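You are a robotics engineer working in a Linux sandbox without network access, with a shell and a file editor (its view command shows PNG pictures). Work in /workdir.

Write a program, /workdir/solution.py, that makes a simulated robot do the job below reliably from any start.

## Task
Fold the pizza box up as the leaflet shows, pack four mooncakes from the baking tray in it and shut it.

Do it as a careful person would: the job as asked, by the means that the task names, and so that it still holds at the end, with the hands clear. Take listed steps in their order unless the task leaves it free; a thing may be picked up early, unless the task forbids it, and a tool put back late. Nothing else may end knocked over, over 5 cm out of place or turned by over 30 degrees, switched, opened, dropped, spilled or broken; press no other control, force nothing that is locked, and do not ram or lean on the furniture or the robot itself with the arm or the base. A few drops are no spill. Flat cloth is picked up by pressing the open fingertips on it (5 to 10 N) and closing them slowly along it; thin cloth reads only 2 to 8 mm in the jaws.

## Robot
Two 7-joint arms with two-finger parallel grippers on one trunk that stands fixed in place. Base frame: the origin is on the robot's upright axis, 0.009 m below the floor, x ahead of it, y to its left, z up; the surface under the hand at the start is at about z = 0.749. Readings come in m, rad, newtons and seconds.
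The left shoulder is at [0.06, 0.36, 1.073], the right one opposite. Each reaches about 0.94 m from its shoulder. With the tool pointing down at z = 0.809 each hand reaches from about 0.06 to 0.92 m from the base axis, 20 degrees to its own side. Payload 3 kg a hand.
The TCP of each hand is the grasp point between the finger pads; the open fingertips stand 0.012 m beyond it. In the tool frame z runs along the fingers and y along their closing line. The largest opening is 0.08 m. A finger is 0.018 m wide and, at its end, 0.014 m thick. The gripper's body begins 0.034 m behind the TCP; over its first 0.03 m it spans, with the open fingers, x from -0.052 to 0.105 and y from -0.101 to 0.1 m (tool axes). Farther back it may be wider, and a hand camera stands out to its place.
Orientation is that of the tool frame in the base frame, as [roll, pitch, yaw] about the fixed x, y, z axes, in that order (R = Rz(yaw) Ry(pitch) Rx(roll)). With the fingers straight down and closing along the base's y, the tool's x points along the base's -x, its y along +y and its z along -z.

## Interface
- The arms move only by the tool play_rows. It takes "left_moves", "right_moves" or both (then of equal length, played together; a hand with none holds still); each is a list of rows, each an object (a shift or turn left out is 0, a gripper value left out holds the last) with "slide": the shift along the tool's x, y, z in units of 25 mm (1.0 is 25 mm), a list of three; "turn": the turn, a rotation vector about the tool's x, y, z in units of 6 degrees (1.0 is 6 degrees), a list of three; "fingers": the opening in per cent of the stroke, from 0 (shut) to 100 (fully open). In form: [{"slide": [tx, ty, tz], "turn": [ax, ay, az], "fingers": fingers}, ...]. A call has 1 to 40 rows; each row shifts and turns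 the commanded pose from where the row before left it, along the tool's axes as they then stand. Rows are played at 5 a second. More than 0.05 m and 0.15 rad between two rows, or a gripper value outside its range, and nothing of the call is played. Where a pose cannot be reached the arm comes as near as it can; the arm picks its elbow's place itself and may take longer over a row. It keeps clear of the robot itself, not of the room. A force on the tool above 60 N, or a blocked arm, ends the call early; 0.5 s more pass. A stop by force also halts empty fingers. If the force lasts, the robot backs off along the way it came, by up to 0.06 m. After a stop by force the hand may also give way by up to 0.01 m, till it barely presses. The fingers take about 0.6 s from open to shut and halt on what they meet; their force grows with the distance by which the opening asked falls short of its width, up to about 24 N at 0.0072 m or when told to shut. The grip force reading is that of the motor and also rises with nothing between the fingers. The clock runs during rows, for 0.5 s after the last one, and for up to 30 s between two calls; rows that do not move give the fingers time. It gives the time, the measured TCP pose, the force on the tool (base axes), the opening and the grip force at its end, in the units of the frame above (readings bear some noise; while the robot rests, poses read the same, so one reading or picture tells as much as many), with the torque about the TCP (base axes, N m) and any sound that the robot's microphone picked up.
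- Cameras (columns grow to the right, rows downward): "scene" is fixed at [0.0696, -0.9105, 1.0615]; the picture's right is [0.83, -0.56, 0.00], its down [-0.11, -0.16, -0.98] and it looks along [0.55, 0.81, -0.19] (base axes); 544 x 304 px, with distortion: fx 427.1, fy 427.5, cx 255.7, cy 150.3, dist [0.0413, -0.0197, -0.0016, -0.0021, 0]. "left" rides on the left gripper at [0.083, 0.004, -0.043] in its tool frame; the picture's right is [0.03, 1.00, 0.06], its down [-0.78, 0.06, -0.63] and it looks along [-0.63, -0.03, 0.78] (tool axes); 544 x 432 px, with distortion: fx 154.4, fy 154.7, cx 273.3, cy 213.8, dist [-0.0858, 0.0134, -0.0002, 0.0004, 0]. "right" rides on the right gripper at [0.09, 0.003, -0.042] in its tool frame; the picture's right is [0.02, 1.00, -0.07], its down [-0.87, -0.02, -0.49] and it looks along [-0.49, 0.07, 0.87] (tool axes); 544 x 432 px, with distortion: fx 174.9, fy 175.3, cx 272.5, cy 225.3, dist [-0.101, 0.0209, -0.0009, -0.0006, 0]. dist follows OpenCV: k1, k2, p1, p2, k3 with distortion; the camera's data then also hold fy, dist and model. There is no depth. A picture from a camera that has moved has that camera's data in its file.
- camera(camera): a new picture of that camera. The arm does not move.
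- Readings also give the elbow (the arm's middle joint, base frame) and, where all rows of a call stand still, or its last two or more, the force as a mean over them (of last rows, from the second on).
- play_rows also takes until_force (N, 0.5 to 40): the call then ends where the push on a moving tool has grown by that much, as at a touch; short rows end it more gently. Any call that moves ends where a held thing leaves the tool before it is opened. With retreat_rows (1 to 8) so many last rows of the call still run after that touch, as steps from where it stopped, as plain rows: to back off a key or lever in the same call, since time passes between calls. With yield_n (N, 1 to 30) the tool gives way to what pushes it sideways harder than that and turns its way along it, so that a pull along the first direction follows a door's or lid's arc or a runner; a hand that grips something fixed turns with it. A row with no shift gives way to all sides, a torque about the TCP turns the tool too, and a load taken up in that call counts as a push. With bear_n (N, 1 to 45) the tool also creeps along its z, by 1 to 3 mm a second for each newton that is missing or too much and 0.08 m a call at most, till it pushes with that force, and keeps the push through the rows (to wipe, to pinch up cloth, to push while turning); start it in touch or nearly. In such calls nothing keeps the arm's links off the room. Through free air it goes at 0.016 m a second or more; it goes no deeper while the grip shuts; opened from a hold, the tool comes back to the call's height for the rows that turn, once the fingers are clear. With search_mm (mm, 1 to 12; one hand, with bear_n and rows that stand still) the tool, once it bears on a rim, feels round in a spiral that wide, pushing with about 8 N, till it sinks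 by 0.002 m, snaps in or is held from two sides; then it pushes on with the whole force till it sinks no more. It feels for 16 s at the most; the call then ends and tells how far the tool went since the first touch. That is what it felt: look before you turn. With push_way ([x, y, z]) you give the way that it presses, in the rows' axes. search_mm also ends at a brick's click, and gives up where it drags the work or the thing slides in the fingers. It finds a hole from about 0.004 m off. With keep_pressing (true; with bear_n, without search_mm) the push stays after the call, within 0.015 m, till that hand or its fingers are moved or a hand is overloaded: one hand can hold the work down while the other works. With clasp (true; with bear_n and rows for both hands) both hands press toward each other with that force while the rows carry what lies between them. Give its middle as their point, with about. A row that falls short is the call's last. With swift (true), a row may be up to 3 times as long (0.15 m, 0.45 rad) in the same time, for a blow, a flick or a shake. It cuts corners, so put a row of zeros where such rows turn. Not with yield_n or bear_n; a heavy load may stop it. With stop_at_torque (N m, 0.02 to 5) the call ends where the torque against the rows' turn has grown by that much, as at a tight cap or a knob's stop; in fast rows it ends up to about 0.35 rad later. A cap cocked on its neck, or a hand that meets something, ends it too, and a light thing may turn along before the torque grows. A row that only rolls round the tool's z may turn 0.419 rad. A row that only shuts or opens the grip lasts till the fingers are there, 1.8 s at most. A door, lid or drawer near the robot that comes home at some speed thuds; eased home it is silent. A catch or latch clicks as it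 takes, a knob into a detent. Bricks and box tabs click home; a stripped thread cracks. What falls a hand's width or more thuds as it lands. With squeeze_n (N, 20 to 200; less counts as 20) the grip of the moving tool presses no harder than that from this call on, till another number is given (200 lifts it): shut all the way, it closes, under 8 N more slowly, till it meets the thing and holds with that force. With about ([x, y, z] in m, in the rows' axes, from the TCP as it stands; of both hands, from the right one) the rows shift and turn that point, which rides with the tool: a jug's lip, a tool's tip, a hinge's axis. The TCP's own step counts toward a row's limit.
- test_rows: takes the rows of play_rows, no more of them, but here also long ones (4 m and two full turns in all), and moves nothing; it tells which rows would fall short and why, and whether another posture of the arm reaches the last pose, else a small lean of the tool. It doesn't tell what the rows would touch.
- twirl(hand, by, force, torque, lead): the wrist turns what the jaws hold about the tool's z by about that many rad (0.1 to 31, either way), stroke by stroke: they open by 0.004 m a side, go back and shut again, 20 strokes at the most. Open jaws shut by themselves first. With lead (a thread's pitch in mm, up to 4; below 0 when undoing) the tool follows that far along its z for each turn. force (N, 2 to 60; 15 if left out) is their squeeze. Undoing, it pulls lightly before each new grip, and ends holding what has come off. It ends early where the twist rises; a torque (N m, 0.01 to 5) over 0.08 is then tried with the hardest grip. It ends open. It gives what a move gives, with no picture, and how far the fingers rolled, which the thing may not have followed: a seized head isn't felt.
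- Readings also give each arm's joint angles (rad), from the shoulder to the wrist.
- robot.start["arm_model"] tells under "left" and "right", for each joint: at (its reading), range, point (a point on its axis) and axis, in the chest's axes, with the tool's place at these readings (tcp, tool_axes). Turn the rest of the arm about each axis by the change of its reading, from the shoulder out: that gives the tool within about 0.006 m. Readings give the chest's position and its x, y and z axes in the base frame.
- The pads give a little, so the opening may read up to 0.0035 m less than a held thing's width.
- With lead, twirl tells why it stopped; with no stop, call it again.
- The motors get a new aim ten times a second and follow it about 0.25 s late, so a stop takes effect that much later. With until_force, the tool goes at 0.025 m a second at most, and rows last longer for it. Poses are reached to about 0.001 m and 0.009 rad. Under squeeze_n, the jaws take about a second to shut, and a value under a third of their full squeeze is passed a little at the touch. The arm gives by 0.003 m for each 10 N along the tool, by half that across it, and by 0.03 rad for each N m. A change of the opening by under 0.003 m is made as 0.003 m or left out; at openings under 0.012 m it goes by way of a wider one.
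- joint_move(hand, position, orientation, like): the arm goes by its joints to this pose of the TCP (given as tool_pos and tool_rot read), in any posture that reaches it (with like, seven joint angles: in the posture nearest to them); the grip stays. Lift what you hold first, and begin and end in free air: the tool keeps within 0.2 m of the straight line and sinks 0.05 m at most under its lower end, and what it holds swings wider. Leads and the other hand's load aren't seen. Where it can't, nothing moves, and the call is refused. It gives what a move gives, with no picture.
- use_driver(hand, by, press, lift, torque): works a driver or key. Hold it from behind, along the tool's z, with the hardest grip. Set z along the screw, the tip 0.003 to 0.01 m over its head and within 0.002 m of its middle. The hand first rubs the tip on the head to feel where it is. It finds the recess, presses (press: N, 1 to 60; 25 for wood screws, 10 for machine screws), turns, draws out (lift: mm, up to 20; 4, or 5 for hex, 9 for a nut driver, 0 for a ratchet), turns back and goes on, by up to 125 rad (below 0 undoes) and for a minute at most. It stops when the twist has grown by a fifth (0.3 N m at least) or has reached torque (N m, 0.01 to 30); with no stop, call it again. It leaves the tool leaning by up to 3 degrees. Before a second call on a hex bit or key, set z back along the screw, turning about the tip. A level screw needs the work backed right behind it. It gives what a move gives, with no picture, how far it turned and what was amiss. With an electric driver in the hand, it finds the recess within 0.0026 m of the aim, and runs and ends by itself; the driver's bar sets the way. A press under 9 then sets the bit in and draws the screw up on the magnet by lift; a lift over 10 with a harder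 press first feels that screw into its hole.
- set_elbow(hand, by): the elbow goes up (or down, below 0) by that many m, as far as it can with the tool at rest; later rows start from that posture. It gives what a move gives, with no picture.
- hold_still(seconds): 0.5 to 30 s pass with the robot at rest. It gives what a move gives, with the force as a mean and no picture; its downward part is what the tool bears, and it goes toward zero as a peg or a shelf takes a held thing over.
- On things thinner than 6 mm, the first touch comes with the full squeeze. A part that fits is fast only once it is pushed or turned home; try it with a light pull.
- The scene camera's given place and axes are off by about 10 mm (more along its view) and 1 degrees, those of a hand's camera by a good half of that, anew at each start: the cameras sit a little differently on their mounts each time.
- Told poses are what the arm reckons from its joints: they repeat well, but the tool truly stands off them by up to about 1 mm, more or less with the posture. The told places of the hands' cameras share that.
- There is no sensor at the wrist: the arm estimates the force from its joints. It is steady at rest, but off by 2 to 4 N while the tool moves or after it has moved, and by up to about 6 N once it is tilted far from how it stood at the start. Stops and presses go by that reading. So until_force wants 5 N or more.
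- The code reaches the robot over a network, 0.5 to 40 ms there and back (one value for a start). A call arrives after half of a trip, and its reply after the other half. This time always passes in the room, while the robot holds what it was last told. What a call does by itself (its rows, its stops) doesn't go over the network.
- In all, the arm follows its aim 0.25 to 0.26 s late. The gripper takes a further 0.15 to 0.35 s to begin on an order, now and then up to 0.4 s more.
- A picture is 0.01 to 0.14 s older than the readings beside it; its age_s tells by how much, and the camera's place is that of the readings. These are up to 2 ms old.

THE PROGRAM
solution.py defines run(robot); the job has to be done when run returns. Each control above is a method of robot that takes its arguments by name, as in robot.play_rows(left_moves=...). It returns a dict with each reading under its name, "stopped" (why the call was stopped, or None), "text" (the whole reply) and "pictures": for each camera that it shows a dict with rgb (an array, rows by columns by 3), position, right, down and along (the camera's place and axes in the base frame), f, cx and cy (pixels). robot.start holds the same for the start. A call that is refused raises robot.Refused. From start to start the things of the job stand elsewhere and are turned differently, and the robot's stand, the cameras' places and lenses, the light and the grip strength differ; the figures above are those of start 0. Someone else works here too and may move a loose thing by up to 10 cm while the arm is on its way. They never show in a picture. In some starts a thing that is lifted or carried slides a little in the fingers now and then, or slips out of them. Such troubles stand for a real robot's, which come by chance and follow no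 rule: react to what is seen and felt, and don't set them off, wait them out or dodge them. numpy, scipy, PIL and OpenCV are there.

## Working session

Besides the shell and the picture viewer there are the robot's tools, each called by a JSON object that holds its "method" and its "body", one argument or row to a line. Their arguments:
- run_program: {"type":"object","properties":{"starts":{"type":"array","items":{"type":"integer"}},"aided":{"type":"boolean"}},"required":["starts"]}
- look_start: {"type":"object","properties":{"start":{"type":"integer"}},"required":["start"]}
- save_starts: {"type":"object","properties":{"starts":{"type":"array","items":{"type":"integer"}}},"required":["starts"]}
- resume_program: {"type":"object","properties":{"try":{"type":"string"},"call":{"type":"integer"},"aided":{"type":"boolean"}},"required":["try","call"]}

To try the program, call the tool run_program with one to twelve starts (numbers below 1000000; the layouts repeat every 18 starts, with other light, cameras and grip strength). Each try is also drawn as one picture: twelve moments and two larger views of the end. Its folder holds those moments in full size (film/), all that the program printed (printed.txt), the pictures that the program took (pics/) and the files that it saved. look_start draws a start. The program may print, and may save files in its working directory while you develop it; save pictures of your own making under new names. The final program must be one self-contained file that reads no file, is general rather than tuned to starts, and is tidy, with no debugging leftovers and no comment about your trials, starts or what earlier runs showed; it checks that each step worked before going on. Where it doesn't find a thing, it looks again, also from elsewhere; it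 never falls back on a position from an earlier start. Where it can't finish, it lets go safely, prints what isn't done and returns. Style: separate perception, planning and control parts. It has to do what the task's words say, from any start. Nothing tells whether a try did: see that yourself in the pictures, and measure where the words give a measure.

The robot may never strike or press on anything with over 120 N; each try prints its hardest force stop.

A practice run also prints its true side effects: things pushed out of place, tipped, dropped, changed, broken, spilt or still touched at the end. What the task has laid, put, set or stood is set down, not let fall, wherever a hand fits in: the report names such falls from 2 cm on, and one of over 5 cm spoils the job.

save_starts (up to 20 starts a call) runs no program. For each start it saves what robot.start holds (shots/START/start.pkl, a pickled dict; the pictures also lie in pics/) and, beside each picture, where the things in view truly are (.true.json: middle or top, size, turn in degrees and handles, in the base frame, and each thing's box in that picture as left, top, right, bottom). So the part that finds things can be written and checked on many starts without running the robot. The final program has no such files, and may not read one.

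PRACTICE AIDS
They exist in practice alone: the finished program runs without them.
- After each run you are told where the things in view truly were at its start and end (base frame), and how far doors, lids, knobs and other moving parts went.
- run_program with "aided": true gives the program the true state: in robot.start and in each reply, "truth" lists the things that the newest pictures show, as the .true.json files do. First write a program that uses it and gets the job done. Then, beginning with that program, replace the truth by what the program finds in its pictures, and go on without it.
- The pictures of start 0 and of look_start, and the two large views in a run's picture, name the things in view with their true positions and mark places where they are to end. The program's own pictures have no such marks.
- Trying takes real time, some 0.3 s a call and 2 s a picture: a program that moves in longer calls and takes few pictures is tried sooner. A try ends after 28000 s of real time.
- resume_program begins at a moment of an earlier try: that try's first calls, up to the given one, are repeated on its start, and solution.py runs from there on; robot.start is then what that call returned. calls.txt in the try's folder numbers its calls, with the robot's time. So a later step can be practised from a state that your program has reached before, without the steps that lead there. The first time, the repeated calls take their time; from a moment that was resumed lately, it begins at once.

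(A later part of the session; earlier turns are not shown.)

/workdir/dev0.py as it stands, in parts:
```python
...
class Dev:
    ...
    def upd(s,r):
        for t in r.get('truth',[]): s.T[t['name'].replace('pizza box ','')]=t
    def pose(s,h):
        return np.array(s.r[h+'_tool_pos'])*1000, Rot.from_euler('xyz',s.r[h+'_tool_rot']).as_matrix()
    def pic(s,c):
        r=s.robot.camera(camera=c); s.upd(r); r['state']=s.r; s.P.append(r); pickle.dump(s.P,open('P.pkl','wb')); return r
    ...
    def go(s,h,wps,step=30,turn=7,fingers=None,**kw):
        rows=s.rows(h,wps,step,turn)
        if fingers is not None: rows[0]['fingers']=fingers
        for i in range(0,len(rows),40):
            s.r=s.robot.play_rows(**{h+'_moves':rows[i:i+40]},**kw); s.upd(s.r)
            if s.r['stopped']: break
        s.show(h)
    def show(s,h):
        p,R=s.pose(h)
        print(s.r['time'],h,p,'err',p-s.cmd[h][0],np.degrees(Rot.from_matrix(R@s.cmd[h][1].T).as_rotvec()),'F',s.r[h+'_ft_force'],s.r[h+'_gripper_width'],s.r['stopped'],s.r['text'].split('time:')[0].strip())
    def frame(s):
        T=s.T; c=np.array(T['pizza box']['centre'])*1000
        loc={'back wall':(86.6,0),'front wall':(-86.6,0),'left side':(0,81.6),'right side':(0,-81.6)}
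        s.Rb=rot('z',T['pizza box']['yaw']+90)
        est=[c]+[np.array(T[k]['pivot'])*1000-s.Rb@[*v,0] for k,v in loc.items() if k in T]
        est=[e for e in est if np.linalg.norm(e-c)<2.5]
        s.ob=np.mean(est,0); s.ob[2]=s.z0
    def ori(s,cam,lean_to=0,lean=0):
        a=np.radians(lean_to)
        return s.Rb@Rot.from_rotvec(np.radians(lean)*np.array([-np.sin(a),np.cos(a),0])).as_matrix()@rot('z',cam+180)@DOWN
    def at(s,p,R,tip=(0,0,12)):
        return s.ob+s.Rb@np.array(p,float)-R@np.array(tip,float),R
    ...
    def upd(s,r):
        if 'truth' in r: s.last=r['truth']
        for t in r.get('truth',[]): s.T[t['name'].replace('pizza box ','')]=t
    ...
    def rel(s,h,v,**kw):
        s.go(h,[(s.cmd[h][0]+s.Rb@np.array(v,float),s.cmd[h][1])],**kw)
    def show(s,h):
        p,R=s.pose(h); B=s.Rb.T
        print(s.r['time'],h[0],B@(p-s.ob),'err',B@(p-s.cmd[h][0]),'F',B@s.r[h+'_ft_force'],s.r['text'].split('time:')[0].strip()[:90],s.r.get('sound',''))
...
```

{"method": "resume_program", "body": {
  "try": "013_start0",
  "call": 10,
  "aided": true
}}

```text
start 0: the program ran to its end; ended at 43 s after 14 calls; force stops 0; side effects: cake box is still touched; cake box right side is still touched; picture: runs/014_start0/film.png
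truly, at the start (base frame, m): pizza box middle [0.562, -0.139, 0.75], turned -159.0 degrees; mooncake middle [0.57, 0.201, 0.764], turned 138.0 degrees; pizza box inside top [0.562, -0.141, 0.752], turned -159.0 degrees; mooncake middle [0.432, 0.214, 0.764], turned 69.0 degrees; mooncake middle [0.504, 0.127, 0.764], turned -104.0 degrees; mooncake middle [0.471, 0.26, 0.764], turned -56.0 degrees; pizza box left back ear middle [0.699, -0.205, 0.75], turned to 0.0 degrees (shut 90.0, open 0.0); pizza box back wall middle [0.601, -0.243, 0.75], turned to -0.0 degrees (shut 90.0, open 0.0); pizza box left side middle [0.661, -0.102, 0.75], turned to 0.0 degrees (shut 90.0, open 0.0); box leaflet middle [0.809, -0.042, 0.882], turned -80.0 degrees; pizza box left lid wing middle [0.729, -0.311, 0.75], turned to 0.0 degrees (shut 90.0, open 0.0); pizza box lid middle [0.638, -0.342, 0.75], turned to 0.0 degrees (shut 90.0, open 0.0); pizza box right back ear middle [0.502, -0.279, 0.75], turned to 0.0 degrees (shut 90.0, open 0.0); pizza box right side middle [0.463, -0.176, 0.75], turned to 0.0 degrees (shut 90.0, open 0.0); pizza box left front ear middle [0.621, 0.003, 0.75], turned to -0.0 degrees (shut 90.0, open 0.0); pizza box front wall middle [0.523, -0.035, 0.75], turned to -0.0 degrees (shut 90.0, open 0.0)
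truly, at the end (base frame, m): pizza box middle [0.427, -0.175, 0.75], turned -170.0 degrees; mooncake middle [0.57, 0.201, 0.764], turned 138.0 degrees; pizza box inside top [0.427, -0.177, 0.752], turned -170.0 degrees; mooncake middle [0.432, 0.214, 0.764], turned 69.0 degrees; mooncake middle [0.504, 0.127, 0.764], turned -104.0 degrees; mooncake middle [0.471, 0.26, 0.764], turned -56.0 degrees; pizza box back wall middle [0.447, -0.284, 0.75], turned to 0.0 degrees (shut 90.0, open 0.0); pizza box right side middle [0.323, -0.194, 0.752], turned to 3.5 degrees (shut 90.0, open 0.0); pizza box right front ear middle [0.303, -0.084, 0.752], turned to 0.2 degrees (shut 90.0, open 0.0); pizza box right back ear middle [0.343, -0.303, 0.752], turned to 0.4 degrees (shut 90.0, open 0.0); pizza box left back ear middle [0.551, -0.265, 0.751], turned to 0.1 degrees (shut 90.0, open 0.0); pizza box front wall middle [0.407, -0.066, 0.751], turned to 0.4 degrees (shut 90.0, open 0.0); pizza box left side middle [0.531, -0.156, 0.75], turned to 0.1 degrees (shut 90.0, open 0.0); pizza box wall top middle [0.402, -0.039, 0.751], turned to 0.0 degrees (shut 90.0, open 0.0); pizza box lid middle [0.466, -0.388, 0.75], turned to -0.0 degrees (shut 90.0, open 0.0); pizza box inner wall middle [0.397, -0.013, 0.751], turned to -0.0 degrees (shut 90.0, open 0.0)
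truly, parts that move: pizza box left back ear turns from 90 (shut) to 0 (open) degrees: 0 at the start, 0 to 0.1 on the way, 0.1 at the end; pizza box back wall turns from 90 (shut) to 0 (open) degrees: -0 at the start, -0 to 0.2 on the way, 0 at the end; pizza box left side turns from 90 (shut) to 0 (open) degrees: 0 at the start, 0 to 0.1 on the way, 0.1 at the end; pizza box left lid wing turns from 90 (shut) to 0 (open) degrees: 0 at the start, 0 to 0 on the way, 0 at the end; pizza box lid turns from 90 (shut) to 0 (open) degrees: 0 at the start, -0.2 to 0 on the way, -0 at the end; pizza box right back ear turns from 90 (shut) to 0 (open) degrees: 0 at the start, 0 to 0.4 on the way, 0.4 at the end; pizza box right side turns from 90 (shut) to 0 (open) degrees: 0 at the start, 0 to 3.5 on the way, 3.5 at the end; pizza box left front ear turns from 90 (shut) to 0 (open) degrees: -0 at the start, -0 to -0 on the way, -0 at the end
25.4 l -101.5,-164.0,84.8 e 0.5,1.2,-0.2 r -0.2,0.1,0.1 F -0.4,-0.2,0.2 w0.0 # [0 1 1] -169.0 0 
26.4 r 64.7,-11.8,28.5 e 1.1,1.1,-16.3 r -0.0,0.3,-0.3 F -0.3,-0.8,-1.6 w79.9 # [0 1 1] -169.0 0 
28.5 r 71.4,0.2,2.9 e -0.6,0.2,2.9 r -0.0,0.1,-0.0 F -0.7,-2.3,4.7 w79.9 # [0 1 1] -169.0 0 
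31.4 r 70.9,-44.9,3.1 e -1.1,0.1,3.1 r -0.0,-0.0,0.1 F -0.1,2.6,8.4 w79.4 # [ -1 -19   1] -169.0 0 
32.1 r 71.2,-45.4,20.1 e -0.8,-0.4,0.1 r -0.0,0.1,-0.0 F -1.1,-0.9,-1.5 w79.9 # [ -1 -19   1] -169.0 0 
34.5 r 63.2,-0.4,5.2 e -0.3,-0.4,5.4 r -0.0,-0.0,0.1 F 0.9,-2.6,16.9 w79.9 # [0 0 1] -169.0 0 
36.5 l -49.7,-149.5,59.7 e 0.3,0.5,-0.3 r -0.3,-0.0,0.0 F 0.6,-0.9,-0.3 w79.7 # [0 0 1] -169.0 0 
39.9 l -49.7,-127.0,-11.6 e 0.3,-6.0,0.4 r -1.0,0.0,-0.6 F -0.0,-13.8,1.0 w79.9 # [0 0 1] -169.0 0 
41.2 l -50.5,-127.1,-8.9 e -0.5,-12.1,-8.9 r -0.9,0.4,-0.9 F 4.5,-25.4,-21.7 w80.2 # [0 0 1] -169.0 0 
42.5 l -52.6,-126.6,0.1 e -2.6,-21.6,-11.9 r -1.5,0.8,-1.7 F -0.4,-41.4,-26.1 w80.2 # [0 1 1] -170.0 0 RS=3.5
```

```bash
cd /workdir; cat dev0.py > solution.py; cat >> solution.py <<'EOF'
def run(robot):
    d=Dev(robot); d.z0=749.1; d.pic('scene'); d.frame()
    d.show=lambda h:None
    d.rel('left',[-50,0,90]); d.rel('right',[0,0,60])
    X=-230
    for name,Rl,tip,f in (('outer',d.ori(180),(0,14,12),0),('narrow',d.ori(-90),(-9,0,12),0)):
        tip=np.array(tip,float)
        if (d.Rb.T@Rl@tip)[1]<0: tip[:2]*=-1
        d.go('left',[d.at([X,-165,30],Rl,tip)],fingers=f)
        out=[]
        for z in (1,2,3,5,8,12,16,20,25,30,35):
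            y0=-165
            d.go('left',[d.at([X,y0,-z],Rl,tip),d.at([X,out[-1][1]+3 if out else -140,-z],Rl,tip)],step=8)
            p,R=d.pose('left'); q=d.Rb.T@(p+R@tip-d.ob); out.append(q)
            print(name,z,q,d.Rb.T@d.r['left_ft_force'])
        d.go('left',[d.at([X,-165,-30],Rl,tip),d.at([X,-165,30],Rl,tip)])
EOF
```

```text
(no output)
```

{"method": "resume_program", "body": {
  "try": "013_start0",
  "call": 10,
  "aided": true
}}

```text
start 0: the program ran to its end; ended at 81 s after 29 calls; force stops 0; side effects: none; picture: runs/015_start0/film.png
truly, at the start (base frame, m): pizza box middle [0.562, -0.139, 0.75], turned -159.0 degrees; mooncake middle [0.57, 0.201, 0.764], turned 138.0 degrees; pizza box inside top [0.562, -0.141, 0.752], turned -159.0 degrees; mooncake middle [0.432, 0.214, 0.764], turned 69.0 degrees; mooncake middle [0.504, 0.127, 0.764], turned -104.0 degrees; mooncake middle [0.471, 0.26, 0.764], turned -56.0 degrees; pizza box left back ear middle [0.699, -0.205, 0.75], turned to 0.0 degrees (shut 90.0, open 0.0); pizza box back wall middle [0.601, -0.243, 0.75], turned to -0.0 degrees (shut 90.0, open 0.0); pizza box left side middle [0.661, -0.102, 0.75], turned to 0.0 degrees (shut 90.0, open 0.0); box leaflet middle [0.809, -0.042, 0.882], turned -80.0 degrees; pizza box left lid wing middle [0.729, -0.311, 0.75], turned to 0.0 degrees (shut 90.0, open 0.0); pizza box lid middle [0.638, -0.342, 0.75], turned to 0.0 degrees (shut 90.0, open 0.0); pizza box right back ear middle [0.502, -0.279, 0.75], turned to 0.0 degrees (shut 90.0, open 0.0); pizza box right side middle [0.463, -0.176, 0.75], turned to 0.0 degrees (shut 90.0, open 0.0); pizza box left front ear middle [0.621, 0.003, 0.75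], turned to -0.0 degrees (shut 90.0, open 0.0); pizza box front wall middle [0.523, -0.035, 0.75], turned to -0.0 degrees (shut 90.0, open 0.0)
truly, at the end (base frame, m): pizza box middle [0.446, -0.172, 0.75], turned -169.0 degrees; mooncake middle [0.57, 0.201, 0.764], turned 138.0 degrees; pizza box inside top [0.446, -0.174, 0.752], turned -169.0 degrees; mooncake middle [0.432, 0.214, 0.764], turned 69.0 degrees; mooncake middle [0.504, 0.127, 0.764], turned -104.0 degrees; mooncake middle [0.471, 0.26, 0.764], turned -56.0 degrees; pizza box back wall middle [0.466, -0.281, 0.75], turned to -0.0 degrees (shut 90.0, open 0.0); pizza box right back ear middle [0.363, -0.3, 0.751], turned to 0.4 degrees (shut 90.0, open 0.0); pizza box right side middle [0.342, -0.192, 0.75], turned to 0.0 degrees (shut 90.0, open 0.0); pizza box left back ear middle [0.57, -0.261, 0.751], turned to 0.1 degrees (shut 90.0, open 0.0); pizza box right front ear middle [0.321, -0.081, 0.751], turned to 0.2 degrees (shut 90.0, open 0.0); pizza box left side middle [0.55, -0.152, 0.75], turned to 0.1 degrees (shut 90.0, open 0.0); pizza box lid middle [0.486, -0.384, 0.75], turned to 0.0 degrees (shut 90.0, open 0.0); pizza box right lid wing middle [0.393, -0.405, 0.75], turned to 0.0 degrees (shut 90.0, open 0.0); pizza box front wall middle [0.425, -0.063, 0.751], turned to 0.4 degrees (shut 90.0, open 0.0); pizza box inner wall middle [0.415, -0.01, 0.751], turned to -0.0 degrees (shut 90.0, open 0.0)
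truly, parts that move: pizza box left back ear turns from 90 (shut) to 0 (open) degrees: 0 at the start, 0 to 0.1 on the way, 0.1 at the end; pizza box back wall turns from 90 (shut) to 0 (open) degrees: -0 at the start, -0 to -0 on the way, -0 at the end; pizza box left side turns from 90 (shut) to 0 (open) degrees: 0 at the start, 0 to 0.1 on the way, 0.1 at the end; pizza box left lid wing turns from 90 (shut) to 0 (open) degrees: 0 at the start, 0 to 0 on the way, 0 at the end; pizza box lid turns from 90 (shut) to 0 (open) degrees: 0 at the start, 0 to 0 on the way, 0 at the end; pizza box right back ear turns from 90 (shut) to 0 (open) degrees: 0 at the start, 0 to 0.4 on the way, 0.4 at the end; pizza box right side turns from 90 (shut) to 0 (open) degrees: 0 at the start, 0 to 0 on the way, 0 at the end; pizza box left front ear turns from 90 (shut) to 0 (open) degrees: -0 at the start, -0 to -0 on the way, -0 at the end
outer 1 [-230.  -140.    -1.3] [-1.2 -1.3 -0.4]
outer 2 [-229.8 -138.3   -2.1] [-0.6 -5.3  1.9]
outer 3 [-229.8 -138.5   -2.7] [ -2.  -10.3   1.7]
outer 5 [-229.7 -138.3   -5. ] [ -1.1 -10.3   2.3]
outer 8 [-229.3 -138.3   -8.3] [-0.1 -9.6  0.7]
outer 12 [-230.4 -138.3  -12.4] [  0.2 -11.7  -0.7]
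outer 16 [-229.9 -138.3  -16.7] [ -0.8 -10.9   0.2]
outer 20 [-230.  -140.8  -20.3] [ -0.7 -15.8   1.1]
outer 25 [-230.2 -143.6  -25. ] [ -0.7 -16.9   1.8]
outer 30 [-229.8 -145.9  -29.2] [ -2.4 -16.9   5.3]
outer 35 [-229.7 -148.7  -34.4] [ -0.9 -18.4   1.3]
narrow 1 [-229.2 -140.2   -1.1] [-0.8 -1.5  0.2]
narrow 2 [-230.1 -139.1   -1.6] [-3.6 -6.9  3.2]
narrow 3 [-229.7 -138.9   -2.2] [-0.8 -8.9  1.9]
narrow 5 [-229.5 -139.    -4. ] [ -1.5 -10.6   1.8]
narrow 8 [-230.5 -139.1   -7.8] [ -0.4 -10.6   1.8]
narrow 12 [-230.4 -139.2  -11.9] [ 0.7 -8.6  0.3]
narrow 16 [-230.  -139.2  -15.5] [-0.8 -9.   2. ]
narrow 20 [-230.1 -139.5  -19.9] [ -0.3 -12.9   0.6]
narrow 25 [-230.2 -140.   -24.5] [ -1.3 -11.    3.1]
narrow 30 [-230.  -140.3  -28.9] [  0.7 -10.6  -1.3]
narrow 35 [-230.2 -141.   -34. ] [ -1.2 -11.7   1.7]
```

```bash
cd /workdir; cat dev0.py > solution.py; cat >> solution.py <<'EOF'
def run(robot):
    d=Dev(robot); d.z0=749.1; d.frame()
    Rl=d.ori(180,-90,3); tip=(0,40,12); X=-118
    if (d.Rb.T@Rl@[0,1,0])[1]>0: tip=(0,-40,12)
    d.tips['left']=tip
    d.go('left',[d.at([X,-137,100],Rl,tip)]);d.pic('left')
    d.go('left',[d.at([X,-137,6],Rl,tip),d.at([X,-134,0.],Rl,tip)],step=10)
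    d.go('left',[d.at([X,-124.5,0.],Rl,tip)],step=3)
    r=35
    for a in (10,20,30,45,60):
        d.go('left',[d.at([-83-r*np.cos(np.radians(a)),-124.5+a/15,r*np.sin(np.radians(a))],Rl,tip)],step=3)
    d.rel('left',[0,-20,0],step=5)
    if d.T['right front ear']['now']<10: return
    Rl=d.ori(180,-90,25)
    d.go('left',[d.at([-125,-140,7],Rl,tip)],step=8)
    for y,z in ((-124,8),(-116,16),(-105,25),(-95,28)):
        d.go('left',[d.at([-120,y,z],Rl,tip)],step=4)
    d.pic('left');d.pic('right')
    d.rel('left',[0,-45,0],step=8)
    if d.T['right side']['now']<10: return
    Rl=d.ori(-90); tip=(-9,0,12); X=-65;d.tips['left']=tip
    d.rel('left',[0,0,45],step=15)
    d.go('left',[d.at([X,-145,70],Rl,tip)],fingers=0)
    d.go('left',[d.at([X,-145,4],Rl,tip)])
    d.go('left',[d.at([X,-122,4],Rl,tip),d.at([X,-112,14],Rl,tip),d.at([X,-96,25],Rl,tip)],step=5)
    for y,z in ((-82,30),(-66,30),(-56,24),(-48,16)):
        d.go('left',[d.at([X,y,z],Rl,tip)],step=5)
        d.go('left',[d.at([X,-130,30],Rl,tip)],step=10)
    d.r=robot.hold_still(seconds=10);d.upd(d.r);d.show('left')
    d.pic('left');d.pic('right')
EOF
```

```text
(no output)
```

{"method": "resume_program", "body": {
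  "try": "009_start0",
  "call": 4,
  "aided": true
}}

```text
start 0: the program ran to its end; ended at 25 s after 10 calls; force stops 0; side effects: cake box is still touched; picture: runs/016_start0/film.png
truly, at the start (base frame, m): pizza box middle [0.562, -0.139, 0.75], turned -159.0 degrees; mooncake middle [0.57, 0.201, 0.764], turned 138.0 degrees; pizza box inside top [0.562, -0.141, 0.752], turned -159.0 degrees; mooncake middle [0.432, 0.214, 0.764], turned 69.0 degrees; mooncake middle [0.504, 0.127, 0.764], turned -104.0 degrees; mooncake middle [0.471, 0.26, 0.764], turned -56.0 degrees; pizza box left back ear middle [0.699, -0.205, 0.75], turned to 0.0 degrees (shut 90.0, open 0.0); pizza box back wall middle [0.601, -0.243, 0.75], turned to -0.0 degrees (shut 90.0, open 0.0); pizza box left side middle [0.661, -0.102, 0.75], turned to 0.0 degrees (shut 90.0, open 0.0); box leaflet middle [0.809, -0.042, 0.882], turned -80.0 degrees; pizza box left lid wing middle [0.729, -0.311, 0.75], turned to 0.0 degrees (shut 90.0, open 0.0); pizza box lid middle [0.638, -0.342, 0.75], turned to 0.0 degrees (shut 90.0, open 0.0); pizza box right back ear middle [0.502, -0.279, 0.75], turned to 0.0 degrees (shut 90.0, open 0.0); pizza box right side middle [0.463, -0.176, 0.75], turned to 0.0 degrees (shut 90.0, open 0.0); pizza box left front ear middle [0.621, 0.003, 0.75], turned to -0.0 degrees (shut 90.0, open 0.0); pizza box front wall middle [0.523, -0.035, 0.75], turned to -0.0 degrees (shut 90.0, open 0.0)
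truly, at the end (base frame, m): pizza box middle [0.563, -0.139, 0.75], turned -159.0 degrees; mooncake middle [0.57, 0.201, 0.764], turned 138.0 degrees; pizza box inside top [0.564, -0.14, 0.752], turned -159.0 degrees; mooncake middle [0.432, 0.214, 0.764], turned 69.0 degrees; mooncake middle [0.504, 0.127, 0.764], turned -104.0 degrees; pizza box right front ear middle [0.425, -0.071, 0.751], turned to 0.3 degrees (shut 90.0, open 0.0); pizza box back wall middle [0.602, -0.242, 0.75], turned to 0.0 degrees (shut 90.0, open 0.0); pizza box right side middle [0.464, -0.176, 0.751], turned to 1.2 degrees (shut 90.0, open 0.0); pizza box front wall middle [0.524, -0.035, 0.75], turned to 0.0 degrees (shut 90.0, open 0.0); pizza box left back ear middle [0.701, -0.205, 0.75], turned to 0.0 degrees (shut 90.0, open 0.0); pizza box right back ear middle [0.503, -0.279, 0.751], turned to 0.0 degrees (shut 90.0, open 0.0); pizza box wall top middle [0.515, -0.009, 0.75], turned to -0.0 degrees (shut 90.0, open 0.0); pizza box left side middle [0.662, -0.102, 0.75], turned to 0.0 degrees (shut 90.0, open 0.0); pizza box inner wall middle [0.505, 0.016, 0.75], turned to -0.0 degrees (shut 90.0, open 0.0); pizza box lid middle [0.639, -0.341, 0.75], turned to -0.0 degrees (shut 90.0, open 0.0); pizza box left lid wing middle [0.73, -0.311, 0.75], turned to -0.0 degrees (shut 90.0, open 0.0)
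truly, parts that move: pizza box left back ear turns from 90 (shut) to 0 (open) degrees: 0 at the start, 0 to 0 on the way, 0 at the end; pizza box back wall turns from 90 (shut) to 0 (open) degrees: -0 at the start, -0 to -0 on the way, 0 at the end; pizza box left side turns from 90 (shut) to 0 (open) degrees: 0 at the start, 0 to 0 on the way, 0 at the end; pizza box left lid wing turns from 90 (shut) to 0 (open) degrees: 0 at the start, 0 to 0 on the way, -0 at the end; pizza box lid turns from 90 (shut) to 0 (open) degrees: 0 at the start, 0 to 0 on the way, -0 at the end; pizza box right back ear turns from 90 (shut) to 0 (open) degrees: 0 at the start, 0 to 0 on the way, 0 at the end; pizza box right side turns from 90 (shut) to 0 (open) degrees: 0 at the start, 0 to 2.2 on the way, 1.2 at the end; pizza box left front ear turns from 90 (shut) to 0 (open) degrees: -0 at the start, -0 to -0 on the way, -0 at the end
13.2 l -118.7,-136.4,99.5 e -0.7,0.6,-0.5 r 0.0,0.1,-0.1 F 0.2,-0.6,0.5 w79.9 # [0 0 1] -159.0 0 
16.0 l -118.5,-133.7,0.9 e -0.5,0.3,0.9 r -0.2,0.1,-0.3 F -2.6,-1.9,3.6 w79.9 # [0 0 1] -159.0 0 
17.3 l -118.3,-125.8,0.8 e -0.3,-1.3,0.8 r -0.3,0.1,-0.3 F -0.2,-6.1,1.4 w79.9 # [0 1 1] -159.0 0 
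18.4 l -118.3,-124.9,4.9 e -0.8,-1.1,-1.2 r -0.1,0.3,-0.2 F -2.0,-4.5,-1.8 w79.9 # [0 1 1] -159.0 0 RS=2.2 RFE=4.1
20.3 l -116.0,-124.1,11.6 e -0.1,-0.9,-0.4 r 0.0,0.1,-0.1 F -0.8,0.3,-0.7 w79.9 # [0 1 1] -159.0 0 RS=1.2
21.5 l -113.4,-123.0,17.9 e -0.1,-0.5,0.4 r 0.0,0.1,-0.1 F -1.4,-1.1,-1.2 w79.9 # [0 1 1] -159.0 0 RS=1.2
22.8 l -108.1,-121.9,24.7 e -0.4,-0.4,-0.0 r 0.0,0.1,-0.1 F -1.2,-0.4,-0.7 w79.9 # [0 1 1] -159.0 0 RS=1.2
24.1 l -100.3,-120.8,30.5 e 0.2,-0.3,0.2 r 0.0,0.1,-0.1 F -0.9,-0.2,-0.1 w79.9 # [0 1 1] -159.0 0 RS=1.2
25.4 l -100.7,-141.5,30.7 e -0.2,-1.0,0.4 r 0.0,0.1,-0.1 F -0.6,1.1,0.2 w79.9 # [0 1 1] -159.0 0 RS=1.2
```

```bash
cd /workdir; cat dev0.py > solution.py; cat >> solution.py <<'EOF'
def run(robot):
    d=Dev(robot); d.z0=749.1; d.pic('scene'); d.frame()
    d.rel('left',[-80,0,90]); d.rel('right',[0,0,60]); d.cmd['right']=d.pose('right')
    Rr=d.ori(-90)
    d.go('right',[d.at([70,148,40],Rr),d.at([70,148,0.5],Rr)],step=15)
    d.go('right',[d.at([70,139-45,0.5],Rr)],step=4)
    d.rel('right',[0,5,40]); d.frame();Rr=d.ori(0,0,18)
    d.go('right',[d.at([72,0,28],Rr,(9,0,12)),d.at([72,0,-3],Rr,(9,0,12))],step=5)
    Rl=d.ori(180,-90,35); tip=(0,-40,12); X=-50
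    if (d.Rb.T@Rl@tip)[1]>0: tip=(0,40,12)
    d.tips['left']=tip
    d.go('left',[d.at([X,-150,60],Rl,tip)],fingers=100)
    d.go('left',[d.at([X,-150,-12],Rl,tip),d.at([X,-122,-12,],Rl,tip)],step=8)
    d.pic('left')
    for y,z in((-121,-8),(-120,-4),(-119,0),(-116,5),(-112,10)): d.go('left',[d.at([X,y,z],Rl,tip)],step=4)
    d.pic('left');d.pic('right')
    if d.T['right side']['now']<10: return
    d.rel('left',[0,-35,0],step=5)
    d.go('left',[d.at([X,-120,-6],Rl,tip),d.at([X,-112,4],Rl,tip),d.at([X,-96,18],Rl,tip)],step=5)
    d.rel('left',[0,-45,0],step=8)
    Rl=d.ori(-90); tip=(-9,0,12); X=-65;d.tips['left']=tip
    d.go('left',[d.at([X,-145,90],Rl,tip)],fingers=0)
    d.go('left',[d.at([X,-145,0],Rl,tip)])
    d.go('left',[d.at([X,-116,0],Rl,tip),d.at([X,-96,25],Rl,tip)],step=5)
    for y,z in ((-82,30),(-66,30),(-56,24),(-48,16)):
        d.go('left',[d.at([X,y,z],Rl,tip)],step=5)
        d.go('left',[d.at([X,-130,20],Rl,tip)],step=10)
    d.r=robot.hold_still(seconds=10);d.upd(d.r);d.show('left')
    d.pic('left');d.pic('right')
EOF
```

```text
(no output)
```

{"method": "resume_program", "body": {
  "try": "013_start0",
  "call": 10,
  "aided": true
}}

```text
start 0: the program ran to its end; ended at 98 s after 34 calls; force stops 0; side effects: cake box is still touched; picture: runs/017_start0/film.png
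truly, at the start (base frame, m): pizza box middle [0.562, -0.139, 0.75], turned -159.0 degrees; mooncake middle [0.57, 0.201, 0.764], turned 138.0 degrees; pizza box inside top [0.562, -0.141, 0.752], turned -159.0 degrees; mooncake middle [0.432, 0.214, 0.764], turned 69.0 degrees; mooncake middle [0.504, 0.127, 0.764], turned -104.0 degrees; mooncake middle [0.471, 0.26, 0.764], turned -56.0 degrees; pizza box left back ear middle [0.699, -0.205, 0.75], turned to 0.0 degrees (shut 90.0, open 0.0); pizza box back wall middle [0.601, -0.243, 0.75], turned to -0.0 degrees (shut 90.0, open 0.0); pizza box left side middle [0.661, -0.102, 0.75], turned to 0.0 degrees (shut 90.0, open 0.0); box leaflet middle [0.809, -0.042, 0.882], turned -80.0 degrees; pizza box left lid wing middle [0.729, -0.311, 0.75], turned to 0.0 degrees (shut 90.0, open 0.0); pizza box lid middle [0.638, -0.342, 0.75], turned to 0.0 degrees (shut 90.0, open 0.0); pizza box right back ear middle [0.502, -0.279, 0.75], turned to 0.0 degrees (shut 90.0, open 0.0); pizza box right side middle [0.463, -0.176, 0.75], turned to 0.0 degrees (shut 90.0, open 0.0); pizza box left front ear middle [0.621, 0.003, 0.75], turned to -0.0 degrees (shut 90.0, open 0.0); pizza box front wall middle [0.523, -0.035, 0.75], turned to -0.0 degrees (shut 90.0, open 0.0)
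truly, at the end (base frame, m): pizza box middle [0.42, -0.185, 0.75], turned -176.0 degrees; mooncake middle [0.57, 0.201, 0.764], turned 138.0 degrees; pizza box inside top [0.42, -0.187, 0.752], turned -176.0 degrees; mooncake middle [0.432, 0.214, 0.764], turned 69.0 degrees; mooncake middle [0.504, 0.127, 0.764], turned -104.0 degrees; mooncake middle [0.471, 0.26, 0.764], turned -56.0 degrees; pizza box back wall middle [0.428, -0.296, 0.75], turned to 0.0 degrees (shut 90.0, open 0.0); pizza box right side middle [0.332, -0.192, 0.774], turned to 74.3 degrees (shut 90.0, open 0.0); pizza box right back ear middle [0.333, -0.301, 0.771], turned to -17.8 degrees (shut 90.0, open 0.0); pizza box right front ear middle [0.324, -0.08, 0.774], turned to 0.2 degrees (shut 90.0, open 0.0); pizza box left back ear middle [0.534, -0.287, 0.751], turned to 1.1 degrees (shut 90.0, open 0.0); pizza box left side middle [0.526, -0.178, 0.75], turned to 0.1 degrees (shut 90.0, open 0.0); pizza box lid middle [0.436, -0.401, 0.75], turned to -0.0 degrees (shut 90.0, open 0.0); pizza box front wall middle [0.412, -0.075, 0.75], turned to 0.0 degrees (shut 90.0, open 0.0); pizza box right lid wing middle [0.341, -0.411, 0.75], turned to 0.0 degrees (shut 90.0, open 0.0); pizza box left lid wing middle [0.532, -0.397, 0.75], turned to 0.0 degrees (shut 90.0, open 0.0)
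truly, parts that move: pizza box left back ear turns from 90 (shut) to 0 (open) degrees: 0 at the start, 0 to 2.4 on the way, 1.1 at the end; pizza box back wall turns from 90 (shut) to 0 (open) degrees: -0 at the start, -0 to 2.5 on the way, 0 at the end; pizza box left side turns from 90 (shut) to 0 (open) degrees: 0 at the start, 0 to 0.1 on the way, 0.1 at the end; pizza box left lid wing turns from 90 (shut) to 0 (open) degrees: 0 at the start, 0 to 0 on the way, 0 at the end; pizza box lid turns from 90 (shut) to 0 (open) degrees: 0 at the start, -0.1 to 0 on the way, -0 at the end; pizza box right back ear turns from 90 (shut) to 0 (open) degrees: 0 at the start, -43.2 to 1.4 on the way, -17.8 at the end; pizza box right side turns from 90 (shut) to 0 (open) degrees: 0 at the start, 0 to 94.3 on the way, 74.3 at the end; pizza box left front ear turns from 90 (shut) to 0 (open) degrees: -0 at the start, -0 to 0.1 on the way, 0.1 at the end
50.4,-121.9,-12.2 e -0.4,0.1,-0.2 r -0.3,0.3,-0.0 F 2.5,-3.3,1.4 w79.7 # [0 1 1] -168.0 0 
48.9 l -50.2,-121.4,-8.6 e -0.2,-0.4,-0.6 r -0.4,0.3,-0.0 F 2.9,-5.1,-0.4 w79.9 # [0 1 1] -168.0 0 RS=3.7
49.8 l -50.5,-120.6,-4.9 e -0.5,-0.6,-0.9 r -0.4,0.3,0.1 F 3.5,-4.9,-1.4 w79.9 # [0 1 2] -168.0 0 RS=7.7
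50.7 l -50.6,-120.2,-1.4 e -0.6,-1.2,-1.4 r -0.4,0.4,-0.1 F 2.1,-6.4,-2.8 w79.9 # [0 1 3] -168.0 1 RS=9.3 LBE=1.0 BW=1.0
51.7 l -50.7,-118.2,4.4 e -0.7,-2.2,-0.6 r -0.5,0.4,-0.2 F 2.7,-9.1,-4.0 w79.9 # [0 2 4] -168.0 2 RS=13.9 LBE=1.8 RBE=1.0 BW=2.0
52.6 l -50.7,-116.3,9.0 e -0.7,-4.3,-1.0 r -0.7,0.5,-0.5 F -1.0,-11.1,-3.1 w79.9 # [0 3 5] -168.0 3 RS=18.0 LBE=2.4 RBE=1.4 BW=2.5
54.8 l -50.1,-146.3,9.9 e -0.1,0.7,-0.1 r -0.3,0.3,-0.0 F 2.3,0.0,-0.7 w79.7 # [0 3 1] -168.0 0 RS=3.7 LBE=1.3 RBE=1.3
58.3 l -49.5,-99.4,18.0 e 0.5,-3.4,0.0 r -0.8,0.3,-0.4 F 1.4,-9.6,-1.0 w79.9 # [3 8 1] -171.0 0 RS=40.6 LBE=1.3 RBE=1.3
60.0 l -49.9,-140.4,18.5 e 0.1,0.6,0.5 r -0.3,0.3,-0.0 F 1.8,0.2,0.9 w79.7 # [3 7 1] -171.0 0 RS=16.6 LBE=1.3 RBE=1.3
63.4 l -64.4,-144.1,90.2 e 0.6,0.9,0.2 r -0.2,0.1,0.3 F -0.6,0.2,-0.3 w0.0 # [3 7 1] -171.0 0 RS=16.6 LBE=1.3 RBE=1.3
64.7 l -64.9,-144.4,0.3 e 0.1,0.6,0.3 r -0.2,0.2,0.1 F -1.3,-0.1,1.0 w0.0 # [3 7 1] -171.0 0 RS=16.6 LBE=1.3 RBE=1.3
67.8 l -64.7,-98.2,26.1 e 0.3,-2.2,1.1 r -0.2,0.2,-0.1 F -1.1,-7.7,2.3 w0.0 # [3 8 1] -171.0 0 RS=55.8 LBE=1.3 RBE=1.3
68.9 l -64.1,-83.6,32.3 e 0.9,-1.6,2.3 r -0.1,-0.0,-0.1 F -0.5,-7.7,4.0 w0.0 # [3 8 1] -171.0 0 RS=75.5 LBE=1.3 RBE=-1.3
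70.4 l -65.4,-129.5,20.2 e -0.4,0.5,0.2 r -0.2,0.2,0.2 F -0.5,0.8,0.6 w0.0 # [3 8 1] -171.0 0 RS=35.6 LBE=1.3 RBE=-1.3
73.6 l -65.3,-68.5,31.1 e -0.3,-2.5,1.1 r -0.2,0.2,-0.1 F -2.7,-9.3,3.9 w0.0 # [ 7 17  1] -175.0 0 RS=77.0 LBE=1.1 RBE=-3.4
75.5 l -64.8,-129.2,21.7 e 0.2,0.8,1.7 r -0.2,0.2,0.2 F -0.1,0.2,0.9 w0.0 # [ 7 17  1] -175.0 0 RS=38.7 LBE=1.1 RBE=-1.2
79.0 l -61.3,-60.7,31.5 e 3.7,-4.7,7.5 r 0.1,-0.4,-0.5 F -0.1,-13.3,14.6 w0.0 # [ 7 17  1] -175.0 0 RS=87.0 LBE=1.1 RBE=-29.6
81.1 l -65.6,-129.4,21.9 e -0.6,0.6,1.9 r -0.2,0.2,0.2 F -0.0,-0.6,0.6 w0.0 # [ 7 17  1] -175.0 0 RS=63.4 LBE=1.1 RBE=-9.5
85.1 l -62.6,-54.8,21.6 e 2.4,-6.8,5.6 r 0.1,-0.1,-0.8 F -1.5,-16.1,9.5 w0.0 # [ 8 18  1] -176.0 0 RS=94.3 LBE=1.1 RBE=-43.2
87.4 l -64.9,-128.8,22.1 e 0.1,1.2,2.1 r -0.2,0.2,0.2 F -0.3,-0.1,0.7 w0.0 # [ 8 18  1] -176.0 0 RS=74.7 LBE=1.1 RBE=-18.3
97.9 l -65.0,-129.2,22.1 e -0.0,0.8,2.1 r -0.2,0.2,0.2 F -0.5,-0.3,0.7 w0.0 # [ 7 19  1] -176.0 0 RS=74.3 LBE=1.1 RBE=-17.8
```

```bash
cd /workdir; grep -n "63.4" runs/017*/calls.txt; cat dev0.py > solution.py; cat >> solution.py <<'EOF'
def run(robot):
    d=Dev(robot); d.z0=749.1; d.pic('scene'); d.frame()
    sh=d.show; d.show=lambda h:None
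    d.rel('right',[0,0,80]); d.cmd['right']=d.pose('right')
    Rr=d.ori(0,90,8)
    d.go('right',[d.at([60,58,28],Rr),d.at([60,58,-6],Rr)],step=10,fingers=0)
    d.show=sh
    Rl=d.ori(-90); tip=(-9,0,12); X=-50;d.tips['left']=tip
    P=lambda a,r=34:d.at([X,-81.6-r*np.cos(np.radians(a))-1.5*np.sin(np.radians(a))+2,1.5+r*np.sin(np.radians(a))-1.5*np.cos(np.radians(a))],Rl,tip)
    d.go('left',[d.at([X,-145,0],Rl,tip)]); d.pic('left')
    d.go('left',[d.at([X,-116,0],Rl,tip),d.at([X,-96,25],Rl,tip)],step=5)
    def back(): d.go('left',[P(100),d.at([X,-130,15],Rl,tip)],step=6)
    d.go('left',[P(90)],step=5); back()
    d.go('left',[P(90)],step=8); back()
    d.go('left',[P(90)],step=8); d.r=robot.hold_still(seconds=20);d.upd(d.r);d.show('left'); back()
    d.go('left',[P(90),P(120)],step=8); back()
    d.go('left',[P(90),P(120),P(150)],step=8); back()
    d.go('left',[P(90),P(120),P(150),P(175)],step=8); back()
    d.r=robot.hold_still(seconds=20);d.upd(d.r);d.show('left')
    d.pic('left');d.pic('right')
EOF
```

```text
31:31 63.4 s play_rows
```

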